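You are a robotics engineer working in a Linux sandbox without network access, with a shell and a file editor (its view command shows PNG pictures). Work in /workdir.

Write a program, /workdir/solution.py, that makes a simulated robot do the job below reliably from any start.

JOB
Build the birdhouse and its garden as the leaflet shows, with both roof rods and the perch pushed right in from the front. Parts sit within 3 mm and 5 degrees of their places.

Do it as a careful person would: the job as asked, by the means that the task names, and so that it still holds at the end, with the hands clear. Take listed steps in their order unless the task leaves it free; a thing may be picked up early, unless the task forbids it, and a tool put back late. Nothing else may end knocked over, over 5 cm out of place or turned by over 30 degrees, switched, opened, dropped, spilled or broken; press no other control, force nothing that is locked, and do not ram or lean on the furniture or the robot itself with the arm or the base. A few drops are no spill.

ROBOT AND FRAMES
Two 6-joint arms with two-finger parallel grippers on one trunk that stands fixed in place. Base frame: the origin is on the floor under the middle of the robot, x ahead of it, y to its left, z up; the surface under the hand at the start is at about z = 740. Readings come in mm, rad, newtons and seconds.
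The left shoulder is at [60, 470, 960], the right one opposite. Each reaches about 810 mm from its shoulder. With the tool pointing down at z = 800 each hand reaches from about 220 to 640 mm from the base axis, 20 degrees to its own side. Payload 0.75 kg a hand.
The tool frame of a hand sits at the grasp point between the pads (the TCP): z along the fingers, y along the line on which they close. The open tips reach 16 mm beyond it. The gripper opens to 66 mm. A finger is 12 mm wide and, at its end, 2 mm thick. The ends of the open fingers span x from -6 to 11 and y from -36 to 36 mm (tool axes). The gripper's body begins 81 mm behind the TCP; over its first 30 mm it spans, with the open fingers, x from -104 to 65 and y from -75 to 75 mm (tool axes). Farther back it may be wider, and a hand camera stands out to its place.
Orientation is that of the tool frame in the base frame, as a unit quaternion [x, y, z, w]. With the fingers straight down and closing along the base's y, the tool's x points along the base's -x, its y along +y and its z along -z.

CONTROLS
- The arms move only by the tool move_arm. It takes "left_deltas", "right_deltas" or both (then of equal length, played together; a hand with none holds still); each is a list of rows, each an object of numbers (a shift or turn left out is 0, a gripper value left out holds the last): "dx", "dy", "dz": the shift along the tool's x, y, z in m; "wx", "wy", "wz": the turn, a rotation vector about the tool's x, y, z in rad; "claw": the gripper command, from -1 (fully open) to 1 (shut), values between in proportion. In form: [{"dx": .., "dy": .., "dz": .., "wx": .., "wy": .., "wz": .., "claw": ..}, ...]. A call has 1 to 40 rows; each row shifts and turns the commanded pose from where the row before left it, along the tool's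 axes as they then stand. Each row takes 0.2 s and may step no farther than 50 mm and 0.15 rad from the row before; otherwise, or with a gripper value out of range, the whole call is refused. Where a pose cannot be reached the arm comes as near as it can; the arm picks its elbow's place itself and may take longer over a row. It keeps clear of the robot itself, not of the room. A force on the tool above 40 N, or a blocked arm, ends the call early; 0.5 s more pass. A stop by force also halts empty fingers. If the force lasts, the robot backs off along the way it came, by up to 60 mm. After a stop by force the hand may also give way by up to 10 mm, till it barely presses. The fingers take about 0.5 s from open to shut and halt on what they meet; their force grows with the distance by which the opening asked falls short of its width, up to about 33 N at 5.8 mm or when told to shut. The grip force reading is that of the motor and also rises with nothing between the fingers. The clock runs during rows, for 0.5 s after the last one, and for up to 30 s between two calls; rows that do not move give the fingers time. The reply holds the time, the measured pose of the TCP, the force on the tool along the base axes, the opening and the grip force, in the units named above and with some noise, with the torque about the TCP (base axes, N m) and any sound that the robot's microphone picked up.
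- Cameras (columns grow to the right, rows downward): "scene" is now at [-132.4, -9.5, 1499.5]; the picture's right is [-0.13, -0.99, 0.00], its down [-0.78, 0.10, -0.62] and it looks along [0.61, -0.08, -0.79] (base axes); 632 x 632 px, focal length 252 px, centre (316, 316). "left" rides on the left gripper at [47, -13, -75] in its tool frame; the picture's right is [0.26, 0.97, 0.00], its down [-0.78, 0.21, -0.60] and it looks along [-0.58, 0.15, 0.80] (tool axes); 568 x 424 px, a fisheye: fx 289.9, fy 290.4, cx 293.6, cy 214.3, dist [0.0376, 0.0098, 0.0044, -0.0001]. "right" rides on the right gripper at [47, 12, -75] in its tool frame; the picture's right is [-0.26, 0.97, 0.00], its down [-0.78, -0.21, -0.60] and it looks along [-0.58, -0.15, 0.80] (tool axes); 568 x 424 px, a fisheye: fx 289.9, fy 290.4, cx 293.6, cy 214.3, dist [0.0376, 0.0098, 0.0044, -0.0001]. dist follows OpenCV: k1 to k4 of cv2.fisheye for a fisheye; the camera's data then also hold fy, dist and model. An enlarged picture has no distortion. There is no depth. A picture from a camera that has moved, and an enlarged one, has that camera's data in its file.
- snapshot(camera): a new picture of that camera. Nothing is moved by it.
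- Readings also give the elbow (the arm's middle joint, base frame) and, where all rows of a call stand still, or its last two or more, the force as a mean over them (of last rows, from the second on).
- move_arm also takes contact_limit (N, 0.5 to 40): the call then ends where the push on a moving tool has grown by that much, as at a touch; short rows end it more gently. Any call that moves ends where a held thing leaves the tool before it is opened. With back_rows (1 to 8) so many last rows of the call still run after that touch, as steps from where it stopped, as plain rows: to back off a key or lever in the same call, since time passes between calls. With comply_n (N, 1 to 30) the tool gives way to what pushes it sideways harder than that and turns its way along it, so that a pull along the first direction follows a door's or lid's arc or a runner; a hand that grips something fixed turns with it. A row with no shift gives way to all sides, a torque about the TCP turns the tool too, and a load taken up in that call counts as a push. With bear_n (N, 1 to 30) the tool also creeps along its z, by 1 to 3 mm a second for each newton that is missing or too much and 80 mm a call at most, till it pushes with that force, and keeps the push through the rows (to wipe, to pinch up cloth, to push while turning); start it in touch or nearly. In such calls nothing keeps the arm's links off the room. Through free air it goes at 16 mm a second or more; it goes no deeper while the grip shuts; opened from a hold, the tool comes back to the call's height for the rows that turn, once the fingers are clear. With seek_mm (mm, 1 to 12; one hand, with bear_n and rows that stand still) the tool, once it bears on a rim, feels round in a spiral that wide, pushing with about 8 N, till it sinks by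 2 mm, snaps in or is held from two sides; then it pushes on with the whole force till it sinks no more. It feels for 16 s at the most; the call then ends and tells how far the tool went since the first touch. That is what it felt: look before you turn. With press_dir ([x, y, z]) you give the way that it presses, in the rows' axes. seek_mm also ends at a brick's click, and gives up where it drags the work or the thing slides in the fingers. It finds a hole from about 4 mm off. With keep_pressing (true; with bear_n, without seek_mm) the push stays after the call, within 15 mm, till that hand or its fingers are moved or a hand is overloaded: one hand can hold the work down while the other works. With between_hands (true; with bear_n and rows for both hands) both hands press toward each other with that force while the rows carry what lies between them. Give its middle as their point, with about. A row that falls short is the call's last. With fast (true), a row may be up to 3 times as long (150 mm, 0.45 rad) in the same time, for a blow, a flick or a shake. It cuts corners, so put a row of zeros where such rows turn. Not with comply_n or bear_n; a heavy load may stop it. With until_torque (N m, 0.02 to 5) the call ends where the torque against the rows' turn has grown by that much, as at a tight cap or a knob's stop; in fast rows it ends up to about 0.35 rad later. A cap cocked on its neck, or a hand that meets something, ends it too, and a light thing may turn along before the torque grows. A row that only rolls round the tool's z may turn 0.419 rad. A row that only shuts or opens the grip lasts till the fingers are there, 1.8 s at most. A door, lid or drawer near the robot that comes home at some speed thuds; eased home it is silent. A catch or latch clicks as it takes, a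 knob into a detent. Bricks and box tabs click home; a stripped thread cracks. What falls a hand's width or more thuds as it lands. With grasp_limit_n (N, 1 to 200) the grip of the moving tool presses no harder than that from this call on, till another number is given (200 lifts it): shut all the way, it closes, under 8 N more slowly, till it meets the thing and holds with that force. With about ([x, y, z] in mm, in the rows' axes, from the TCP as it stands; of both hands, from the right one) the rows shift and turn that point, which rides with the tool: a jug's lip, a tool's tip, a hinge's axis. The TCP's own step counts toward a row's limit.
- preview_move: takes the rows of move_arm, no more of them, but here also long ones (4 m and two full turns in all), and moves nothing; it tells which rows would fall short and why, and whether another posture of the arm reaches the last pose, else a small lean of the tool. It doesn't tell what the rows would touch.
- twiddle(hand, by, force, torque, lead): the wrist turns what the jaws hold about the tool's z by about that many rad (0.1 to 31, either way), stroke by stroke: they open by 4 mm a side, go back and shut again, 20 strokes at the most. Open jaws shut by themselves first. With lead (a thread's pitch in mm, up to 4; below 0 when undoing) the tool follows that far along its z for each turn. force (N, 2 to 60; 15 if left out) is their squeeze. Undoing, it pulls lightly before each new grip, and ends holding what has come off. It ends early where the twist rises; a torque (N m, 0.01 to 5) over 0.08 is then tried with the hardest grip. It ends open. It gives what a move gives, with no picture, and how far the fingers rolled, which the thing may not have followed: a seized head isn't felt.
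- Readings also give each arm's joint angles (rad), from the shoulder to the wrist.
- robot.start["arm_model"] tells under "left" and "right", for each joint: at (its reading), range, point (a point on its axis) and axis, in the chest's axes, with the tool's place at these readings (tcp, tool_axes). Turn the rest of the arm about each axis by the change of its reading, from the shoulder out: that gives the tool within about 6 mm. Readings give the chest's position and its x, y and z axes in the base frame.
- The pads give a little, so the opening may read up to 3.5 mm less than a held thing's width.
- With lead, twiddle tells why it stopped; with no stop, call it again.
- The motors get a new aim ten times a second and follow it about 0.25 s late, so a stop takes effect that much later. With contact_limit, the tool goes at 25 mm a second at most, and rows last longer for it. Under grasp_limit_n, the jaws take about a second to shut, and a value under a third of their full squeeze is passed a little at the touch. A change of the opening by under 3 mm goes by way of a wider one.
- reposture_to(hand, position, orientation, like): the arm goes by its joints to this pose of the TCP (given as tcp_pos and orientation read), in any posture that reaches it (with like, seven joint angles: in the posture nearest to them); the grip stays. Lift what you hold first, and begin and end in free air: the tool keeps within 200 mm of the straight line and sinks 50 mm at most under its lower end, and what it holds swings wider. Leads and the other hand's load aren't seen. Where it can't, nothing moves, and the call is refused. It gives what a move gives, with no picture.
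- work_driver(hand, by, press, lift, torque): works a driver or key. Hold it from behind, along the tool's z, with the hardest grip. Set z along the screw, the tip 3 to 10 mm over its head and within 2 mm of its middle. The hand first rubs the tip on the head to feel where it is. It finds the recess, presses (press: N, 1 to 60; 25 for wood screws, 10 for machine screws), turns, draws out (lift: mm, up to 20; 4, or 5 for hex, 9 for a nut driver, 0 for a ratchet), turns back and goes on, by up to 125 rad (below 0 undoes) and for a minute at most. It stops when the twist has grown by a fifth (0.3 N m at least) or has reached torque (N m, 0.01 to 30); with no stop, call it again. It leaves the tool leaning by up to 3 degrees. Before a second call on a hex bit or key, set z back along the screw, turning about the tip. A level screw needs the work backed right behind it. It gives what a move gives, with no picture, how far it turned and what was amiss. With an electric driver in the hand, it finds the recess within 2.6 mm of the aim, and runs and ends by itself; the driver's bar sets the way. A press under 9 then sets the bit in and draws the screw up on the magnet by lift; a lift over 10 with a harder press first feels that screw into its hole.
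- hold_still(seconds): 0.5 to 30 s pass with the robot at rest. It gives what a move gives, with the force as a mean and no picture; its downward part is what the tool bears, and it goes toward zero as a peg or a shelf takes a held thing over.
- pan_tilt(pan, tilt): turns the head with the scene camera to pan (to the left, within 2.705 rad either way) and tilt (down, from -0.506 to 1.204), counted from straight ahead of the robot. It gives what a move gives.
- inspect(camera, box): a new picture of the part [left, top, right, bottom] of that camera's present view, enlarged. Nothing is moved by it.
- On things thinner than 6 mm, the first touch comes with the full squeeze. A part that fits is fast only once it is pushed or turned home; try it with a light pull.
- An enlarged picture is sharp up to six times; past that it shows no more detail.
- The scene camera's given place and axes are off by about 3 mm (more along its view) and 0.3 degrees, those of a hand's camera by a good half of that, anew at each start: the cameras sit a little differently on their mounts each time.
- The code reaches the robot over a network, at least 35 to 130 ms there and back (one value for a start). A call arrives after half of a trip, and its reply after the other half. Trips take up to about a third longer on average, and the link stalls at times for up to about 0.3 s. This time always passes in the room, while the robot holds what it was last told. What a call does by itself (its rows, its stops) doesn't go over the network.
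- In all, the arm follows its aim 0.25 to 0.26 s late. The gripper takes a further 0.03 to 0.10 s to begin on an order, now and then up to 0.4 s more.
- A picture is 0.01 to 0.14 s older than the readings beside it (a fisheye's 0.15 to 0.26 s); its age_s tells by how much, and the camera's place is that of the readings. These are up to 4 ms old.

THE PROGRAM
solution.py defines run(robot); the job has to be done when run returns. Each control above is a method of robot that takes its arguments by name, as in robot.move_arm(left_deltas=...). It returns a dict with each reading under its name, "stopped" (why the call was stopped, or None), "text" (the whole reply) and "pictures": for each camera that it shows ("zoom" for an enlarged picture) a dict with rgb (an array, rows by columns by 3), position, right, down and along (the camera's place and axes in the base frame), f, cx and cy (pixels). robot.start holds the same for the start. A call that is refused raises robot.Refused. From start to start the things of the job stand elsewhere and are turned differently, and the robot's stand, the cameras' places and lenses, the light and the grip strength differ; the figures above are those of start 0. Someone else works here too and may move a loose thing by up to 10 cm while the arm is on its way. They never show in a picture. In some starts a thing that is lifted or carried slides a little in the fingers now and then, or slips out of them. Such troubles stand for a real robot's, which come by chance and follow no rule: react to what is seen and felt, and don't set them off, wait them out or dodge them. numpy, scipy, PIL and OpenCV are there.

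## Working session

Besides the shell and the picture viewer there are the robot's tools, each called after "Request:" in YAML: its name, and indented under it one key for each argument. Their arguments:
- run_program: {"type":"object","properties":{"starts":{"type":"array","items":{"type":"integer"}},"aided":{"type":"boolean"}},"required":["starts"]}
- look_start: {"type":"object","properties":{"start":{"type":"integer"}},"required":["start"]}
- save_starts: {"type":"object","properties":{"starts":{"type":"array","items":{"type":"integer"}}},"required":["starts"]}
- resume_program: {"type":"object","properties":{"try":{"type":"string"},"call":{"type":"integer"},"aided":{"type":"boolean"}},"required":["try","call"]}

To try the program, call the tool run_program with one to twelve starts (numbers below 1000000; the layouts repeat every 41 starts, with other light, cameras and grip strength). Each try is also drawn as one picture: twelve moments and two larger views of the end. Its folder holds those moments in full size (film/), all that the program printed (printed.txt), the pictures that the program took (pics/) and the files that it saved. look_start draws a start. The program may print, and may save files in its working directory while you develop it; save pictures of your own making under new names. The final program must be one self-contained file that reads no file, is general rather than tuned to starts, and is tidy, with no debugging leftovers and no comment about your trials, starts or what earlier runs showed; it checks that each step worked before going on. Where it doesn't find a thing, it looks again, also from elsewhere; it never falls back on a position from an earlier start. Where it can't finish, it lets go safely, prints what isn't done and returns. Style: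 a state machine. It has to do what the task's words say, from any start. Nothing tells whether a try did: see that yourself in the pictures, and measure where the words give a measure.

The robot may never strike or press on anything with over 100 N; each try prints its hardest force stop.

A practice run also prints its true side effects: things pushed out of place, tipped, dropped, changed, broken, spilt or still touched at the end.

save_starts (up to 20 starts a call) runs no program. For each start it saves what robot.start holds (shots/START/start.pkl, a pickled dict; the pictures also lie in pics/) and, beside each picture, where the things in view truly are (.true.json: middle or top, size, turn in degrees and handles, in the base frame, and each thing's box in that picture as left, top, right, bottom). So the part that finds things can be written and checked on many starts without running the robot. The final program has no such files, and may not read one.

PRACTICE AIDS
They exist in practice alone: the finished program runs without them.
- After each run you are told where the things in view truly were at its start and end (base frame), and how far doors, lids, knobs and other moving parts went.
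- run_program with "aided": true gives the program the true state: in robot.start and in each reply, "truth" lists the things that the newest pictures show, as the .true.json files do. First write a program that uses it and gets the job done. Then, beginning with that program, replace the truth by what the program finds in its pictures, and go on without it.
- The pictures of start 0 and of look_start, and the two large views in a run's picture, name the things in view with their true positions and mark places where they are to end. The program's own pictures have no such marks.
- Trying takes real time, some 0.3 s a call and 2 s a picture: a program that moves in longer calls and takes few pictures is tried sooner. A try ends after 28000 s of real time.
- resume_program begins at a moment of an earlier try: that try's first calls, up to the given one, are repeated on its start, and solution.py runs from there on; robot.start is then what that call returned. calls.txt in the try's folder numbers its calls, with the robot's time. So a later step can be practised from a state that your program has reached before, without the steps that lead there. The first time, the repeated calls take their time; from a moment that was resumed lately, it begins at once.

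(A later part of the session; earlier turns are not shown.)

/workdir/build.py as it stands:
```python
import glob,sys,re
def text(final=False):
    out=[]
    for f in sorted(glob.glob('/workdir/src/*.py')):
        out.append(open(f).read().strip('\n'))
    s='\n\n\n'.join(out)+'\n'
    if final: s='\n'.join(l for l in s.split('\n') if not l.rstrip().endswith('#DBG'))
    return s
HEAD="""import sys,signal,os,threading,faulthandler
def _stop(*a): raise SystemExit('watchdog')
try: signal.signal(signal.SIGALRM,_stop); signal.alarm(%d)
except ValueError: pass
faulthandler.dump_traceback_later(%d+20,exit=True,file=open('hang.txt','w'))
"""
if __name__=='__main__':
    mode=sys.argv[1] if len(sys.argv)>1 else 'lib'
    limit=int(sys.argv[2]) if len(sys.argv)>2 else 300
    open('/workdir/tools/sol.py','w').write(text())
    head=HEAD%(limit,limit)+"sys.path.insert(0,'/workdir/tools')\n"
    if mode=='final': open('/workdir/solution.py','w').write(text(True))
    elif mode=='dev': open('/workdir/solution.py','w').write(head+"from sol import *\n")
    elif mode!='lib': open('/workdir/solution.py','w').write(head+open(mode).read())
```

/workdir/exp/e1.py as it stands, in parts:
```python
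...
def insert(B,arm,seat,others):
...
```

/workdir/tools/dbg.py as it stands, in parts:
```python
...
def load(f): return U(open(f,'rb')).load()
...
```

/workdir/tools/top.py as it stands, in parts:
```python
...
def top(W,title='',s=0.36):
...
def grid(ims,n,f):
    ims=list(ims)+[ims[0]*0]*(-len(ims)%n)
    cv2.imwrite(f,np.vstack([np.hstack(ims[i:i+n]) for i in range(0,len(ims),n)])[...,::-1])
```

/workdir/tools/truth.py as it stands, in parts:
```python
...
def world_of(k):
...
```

```bash
cd /workdir && cat exp/f1.py; cat tools/truth.py; cat tools/top.py; ls exp runs
```

```text
import sys,time; sys.path.insert(0,'tools')
from truth import *
import dbg
dbg.S.update(echo=True,dump=False,dir='/tmp/dbg')
k=int(sys.argv[1]);W,L,A=world_of(k)
def hand_room(tools,gap,things):
    flat=tools.reshape(-1,4,4)
    sp=clearance(SHAPES['palm'],flat,things)-4
    for f in finger_frames(gap):
        ok=sp>0; sp[ok]=np.minimum(sp[ok],clearance(SHAPES['finger'],flat[ok]@f,things))
    return sp.reshape(tools.shape[:-2]).min(-1)
tight=np.vectorize(tightness,otypes=[float])
xs=np.arange(560,320,-20);ys=np.arange(140,-141,-20);yaws=np.arange(-180,-29,15)
P=shift(xs[None,:,None],ys[None,None,:],758)@turn(Z,yaws*DEG)[:,None,None]
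seats=list(SEATS)
seats[2]=Seat('first wall',seats[2].local,Z,113);seats[3]=Seat('second wall',seats[3].local,Z,113)
F0=shift(z=758);house=[Body('floor',SHAPES['floor'],None,F0)];gone=[W['floor']];rows=[];tot=0
for s in seats:
    t=time.time();part=W[s.part];gone.append(part)
    (grips,gc),width,opening,twins=HANDLING[part.shape]
    holds=(twins@grips[:,None]).reshape(-1,4,4)
    _,first,hi=np.unique(np.round(holds,2)+0.0,axis=0,return_index=True,return_inverse=True);holds=holds[first];hi=hi.reshape(len(grips),len(twins))
    loc=s.stages()@s.local@holds[:,None]
    fits=tight(hand_room(F0@loc[:,-1:],width+4,house))
    picks=pick_poses(part.pose@grips)
    pc=gc+tight(hand_room(picks[:,2:3],opening,[t for t in W.known() if t not in gone]))
    t1=time.time();best=np.full(P.shape[:3],np.inf);n=[]
    for arm in (L,A):
        c=np.full(len(holds),np.inf);np.minimum.at(c,hi,(pc+easiest(arm,picks)[1])[:,None]+0*hi);c+=fits
        idx=np.argsort(c)[:min(np.isfinite(c).sum(),160)];n.append((len(idx),round(float(c.min()),1)));idx=idx[::len(idx)//40+1]
        for i in idx:
            best=np.minimum(best,(easiest(arm,P.reshape(-1,1,4,4)@loc[i,[0,-1]])[1]+c[i]).reshape(best.shape))
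    print(s.part,len(holds),np.isfinite(fits).sum(),n,'%.1f %.1f'%(t1-t,time.time()-t1),best.min())
    house.append(Body(s.part,part.shape,None,F0@s.local))
    def row(b,name):
        im=np.hstack([np.pad(cv2.applyColorMap((np.clip(m/5,0,1)*255).astype(np.uint8),cv2.COLORMAP_JET)*np.isfinite(m)[...,None].astype(np.uint8),((0,1),(0,1),(0,0)),constant_values=255) for m in b])
        im=cv2.resize(im,None,fx=7,fy=6,interpolation=0);cv2.putText(im,name,(2,12),0,0.45,(255,255,255),1);return im
    rows.append(row(best,s.part))
    if s.part!='perch': tot=np.maximum(tot,best)
rows.append(row(tot,'all'))
cv2.imwrite('v/a.png',np.vstack(rows))
from sol import *
import json,pickle
def world_of(k):
    class R: start=pickle.load(open(f'/workdir/shots/{k}/start.pkl','rb'))
    T=[]
    for c in ('scene','left','right'): T+=json.load(open(f'/workdir/shots/{k}/pics/000_{c}.true.json'))['things']
    def g(n):
        o=[]
        for t in T:
            if t['name']==n and not any(t['centre']==u['centre'] for u in o): o.append(t)
        return [pose(t['centre'])@turn(Z,t['yaw']*DEG) for t in o]
    W=World()
    def put(n,L,off,z=None):
        if L:
            W[n].local=L[0]@off
            if z: W[n].local[2,3]=z
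    put('floor',g('birdhouse floor'),shift(z=9));put('wall holder',g('plain gable'),shift(y=-81),740);put('roof holder',g('ridge board'),shift(y=-54),740)
    put('garden holder',sorted(g('picket fence'),key=lambda f:f[1,3]),shift(y=75),740)
    put('rod rest',sorted(g('roof rod'),key=lambda f:f[0,3]),shift(45,-4),740)
    put('perch',g('perch'),shift(y=12));t=g('wooden tulip');put('pink tulip',t,shift(z=-19));put('yellow tulip',t[1:],shift(z=-19))
    W['leaflet'].local=shift(W['rod rest'].pose[0,3]+300,-50,740)
    L,A=Arm(R,'left'),Arm(R,'right');L.other=A;A.other=L
    W.links=L.limbs+L.fingers+A.limbs+A.fingers+[Body('platform',SHAPES['platform'],None,np.eye(4))]
    return W,L,A
from sol import *
COL={LAWN:(110,190,100),OAK:(190,150,100),BIRCH:(215,195,142),TEAL:(66,190,195),RED:(185,65,66),WHITE:(150,150,150),YELLOW:(230,200,40),BLUE:(61,115,207),PINK:(245,120,192),LEAF:(58,150,84),BURNT:(95,69,53),PRINT:(200,200,200),ROBOT:(40,40,40)}
def top(W,title='',s=0.36):
    im=np.full((int(700*s),int(1100*s),3),255,np.uint8)
    def px(p): return np.round(np.c_[(600-p[:,1])*s,(850-p[:,0])*s]*8).astype(np.int32)
    for sg in (1,-1):
        for r in (560,): cv2.circle(im,tuple(px(np.array([[60,470*sg]]))[0]),int(r*s*8),(220,220,255),1,cv2.LINE_AA,3)
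    for x in (W.near_edge,): cv2.line(im,*map(tuple,px(np.array([[x,600],[x,-500]]))),(0,0,0),1,cv2.LINE_AA,3)
    for t in sorted(W.known(),key=lambda t:t.middle[2]):
        for so in sorted(t.shape.solids,key=lambda so:so.levels[1]):
            p=np.vstack(next(so.rings()));cv2.fillConvexPoly(im,cv2.convexHull(px(carry(t.pose,p))),COL[so.face],cv2.LINE_AA,3)
    f=W['floor']
    if f.known: cv2.line(im,*map(tuple,px(carry(f.pose,[(-70,-95,0),(70,-95,0)]))),(0,0,0),2,cv2.LINE_AA,3)
    cv2.putText(im,str(title),(3,14),0,0.45,(0,0,0),1);cv2.rectangle(im,(0,0),im.shape[1::-1],(0,0,0));return im
def grid(ims,n,f):
    ims=list(ims)+[ims[0]*0]*(-len(ims)%n)
    cv2.imwrite(f,np.vstack([np.hstack(ims[i:i+n]) for i in range(0,len(ims),n)])[...,::-1])
exp:
aim.py
cal1.pkl
cal1.py
cal2.py
dith.py
e1.py
f1.py
h1.py
m1.py
m2.py
m3.py
m4.py
n1.py
n2.py
n3.py
outline.py
outline2.py
sag.py
sagfit.py
t1.py
t2.py
t3.py
t4.py
t5.py
t6.py

runs:
002_start0
003_start0
004_start0
004_start6
005_start13
005_start6
006_start6
007_start6
008_start14
008_start5
009_start5
010_start6
011_start6
012_start1
012_start2
012_start3
012_start4
013_start1
013_start2
013_start3
014_start13
014_start6
015_start6
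016_start6
017_start0
017_start11
017_start18
017_start2
017_start5
017_start7
```

```bash
cd /workdir && cat > /tmp/o.py <<'E'
import sys; sys.path.insert(0,'tools')
from truth import *
from top import *
import dbg
ims=[top(world_of(k)[0],k) for k in range(20)]
grid(ims,4,'v/a.png')
W,v=dbg.load('runs/017_start0/over.pkl')
print(v.raw.shape, [ (t.name,t.known) for t in W.things.values()])
ims=[]
for k in (0,2,5,7,11,18):
    W,v=dbg.load(f'runs/017_start{k}/over.pkl'); ims.append(cv2.resize(v.raw,(560,560),interpolation=cv2.INTER_AREA))
grid(ims,3,'v/b.png')
E
python3 build.py; python3 /tmp/o.py; ls pics v runs/017_start0 runs/017_start0/pics; cat exp/t5.py; cat exp/t6.py
```

```text
(632, 632, 3) [('floor', False), ('wall holder', False), ('roof holder', False), ('rod rest', False), ('garden holder', False), ('leaflet', False), ('plain gable', False), ('entrance gable', False), ('second wall', False), ('first wall', False), ('ridge', False), ('first roof panel', False), ('second roof panel', False), ('first rod', False), ('second rod', False), ('perch', False), ('first fence', False), ('second fence', False), ('pink tulip', False), ('yellow tulip', False)]
pics:

runs/017_start0:
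calls.txt
dbg
film
film.png
hang.txt
log.txt
over.pkl
pics
printed.txt
solution.py

runs/017_start0/pics:
000_left.json
000_left.png
000_right.json
000_right.png
000_scene.json
000_scene.png
004_zoom.json
004_zoom.png

v:
a.png
b.png
import sys,time; sys.path.insert(0,'tools')
from truth import *
import dbg
dbg.S.update(echo=True,dump=False,dir='/tmp/dbg')
k=int(sys.argv[1]);W,L,A=world_of(k)
if len(sys.argv)>2: W['floor'].local=shift(float(sys.argv[2]),float(sys.argv[3]),758)@turn(Z,float(sys.argv[4])*DEG)
for a in (L,A):
    a.joints=np.array([a.sign*0.3,-0.5,2,0,1.5,0]);a.place_links()
for a in (L,A):
    a.joints=vantage(W,a,place_of(W['floor'].pose,(0,20,60)),380,a.sign*1.9,0.45);a.place_links();print(a.joints,a.hand.pose[:3,3])
for s in SEATS:
    t=time.time();dbg.S['plan']=s.part+' NONE'
    r=plan_transfer(W,[L,A],s);print('%.1fs'%(time.time()-t),dbg.S['plan'])
    W[s.part].parent=W['floor'];W[s.part].local=s.local
import sys,time; sys.path.insert(0,'tools')
from truth import *
import dbg
dbg.S.update(echo=True,dump=False,dir='/tmp/dbg')
W,L,A=world_of(6)
for a in (L,A):
    a.joints=np.array([a.sign*0.3,-0.5,2,0,1.5,0]);a.place_links()
def parts(tool,gap,part):
    th=[t for t in W.known() if t is not part]
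    return np.round(clearance(SHAPES['palm'],tool,th)),np.round(np.min([clearance(SHAPES['finger'],tool@f,th) for f in finger_frames(gap)],0))
for s in SEATS:
    p=W[s.part];(G,C),w,o,tw=HANDLING[p.shape]
    if s.part in sys.argv[1:]:
        for g in G:
            P=place_poses(W,s,g[None])[0]
            if P[-1][0,2]<-0.1 or (s.part=='perch' and (abs(g[0,2])>0.01 or g[2,2]>0)) or P[-1][2,0]<0 and s.part!='perch': continue
            print(s.part,place_of(g,PAD).round(),P[-1][:3,2],'x%.1f'%P[-1][2,0],[float(easiest(a,P[None])[1][0].round(1)) for a in (L,A)],*parts(P,w+4,p),'pick',*parts(pick_poses(p.pose@g)[2:3],o,p))
    p.parent=W['floor'];p.local=s.local
```

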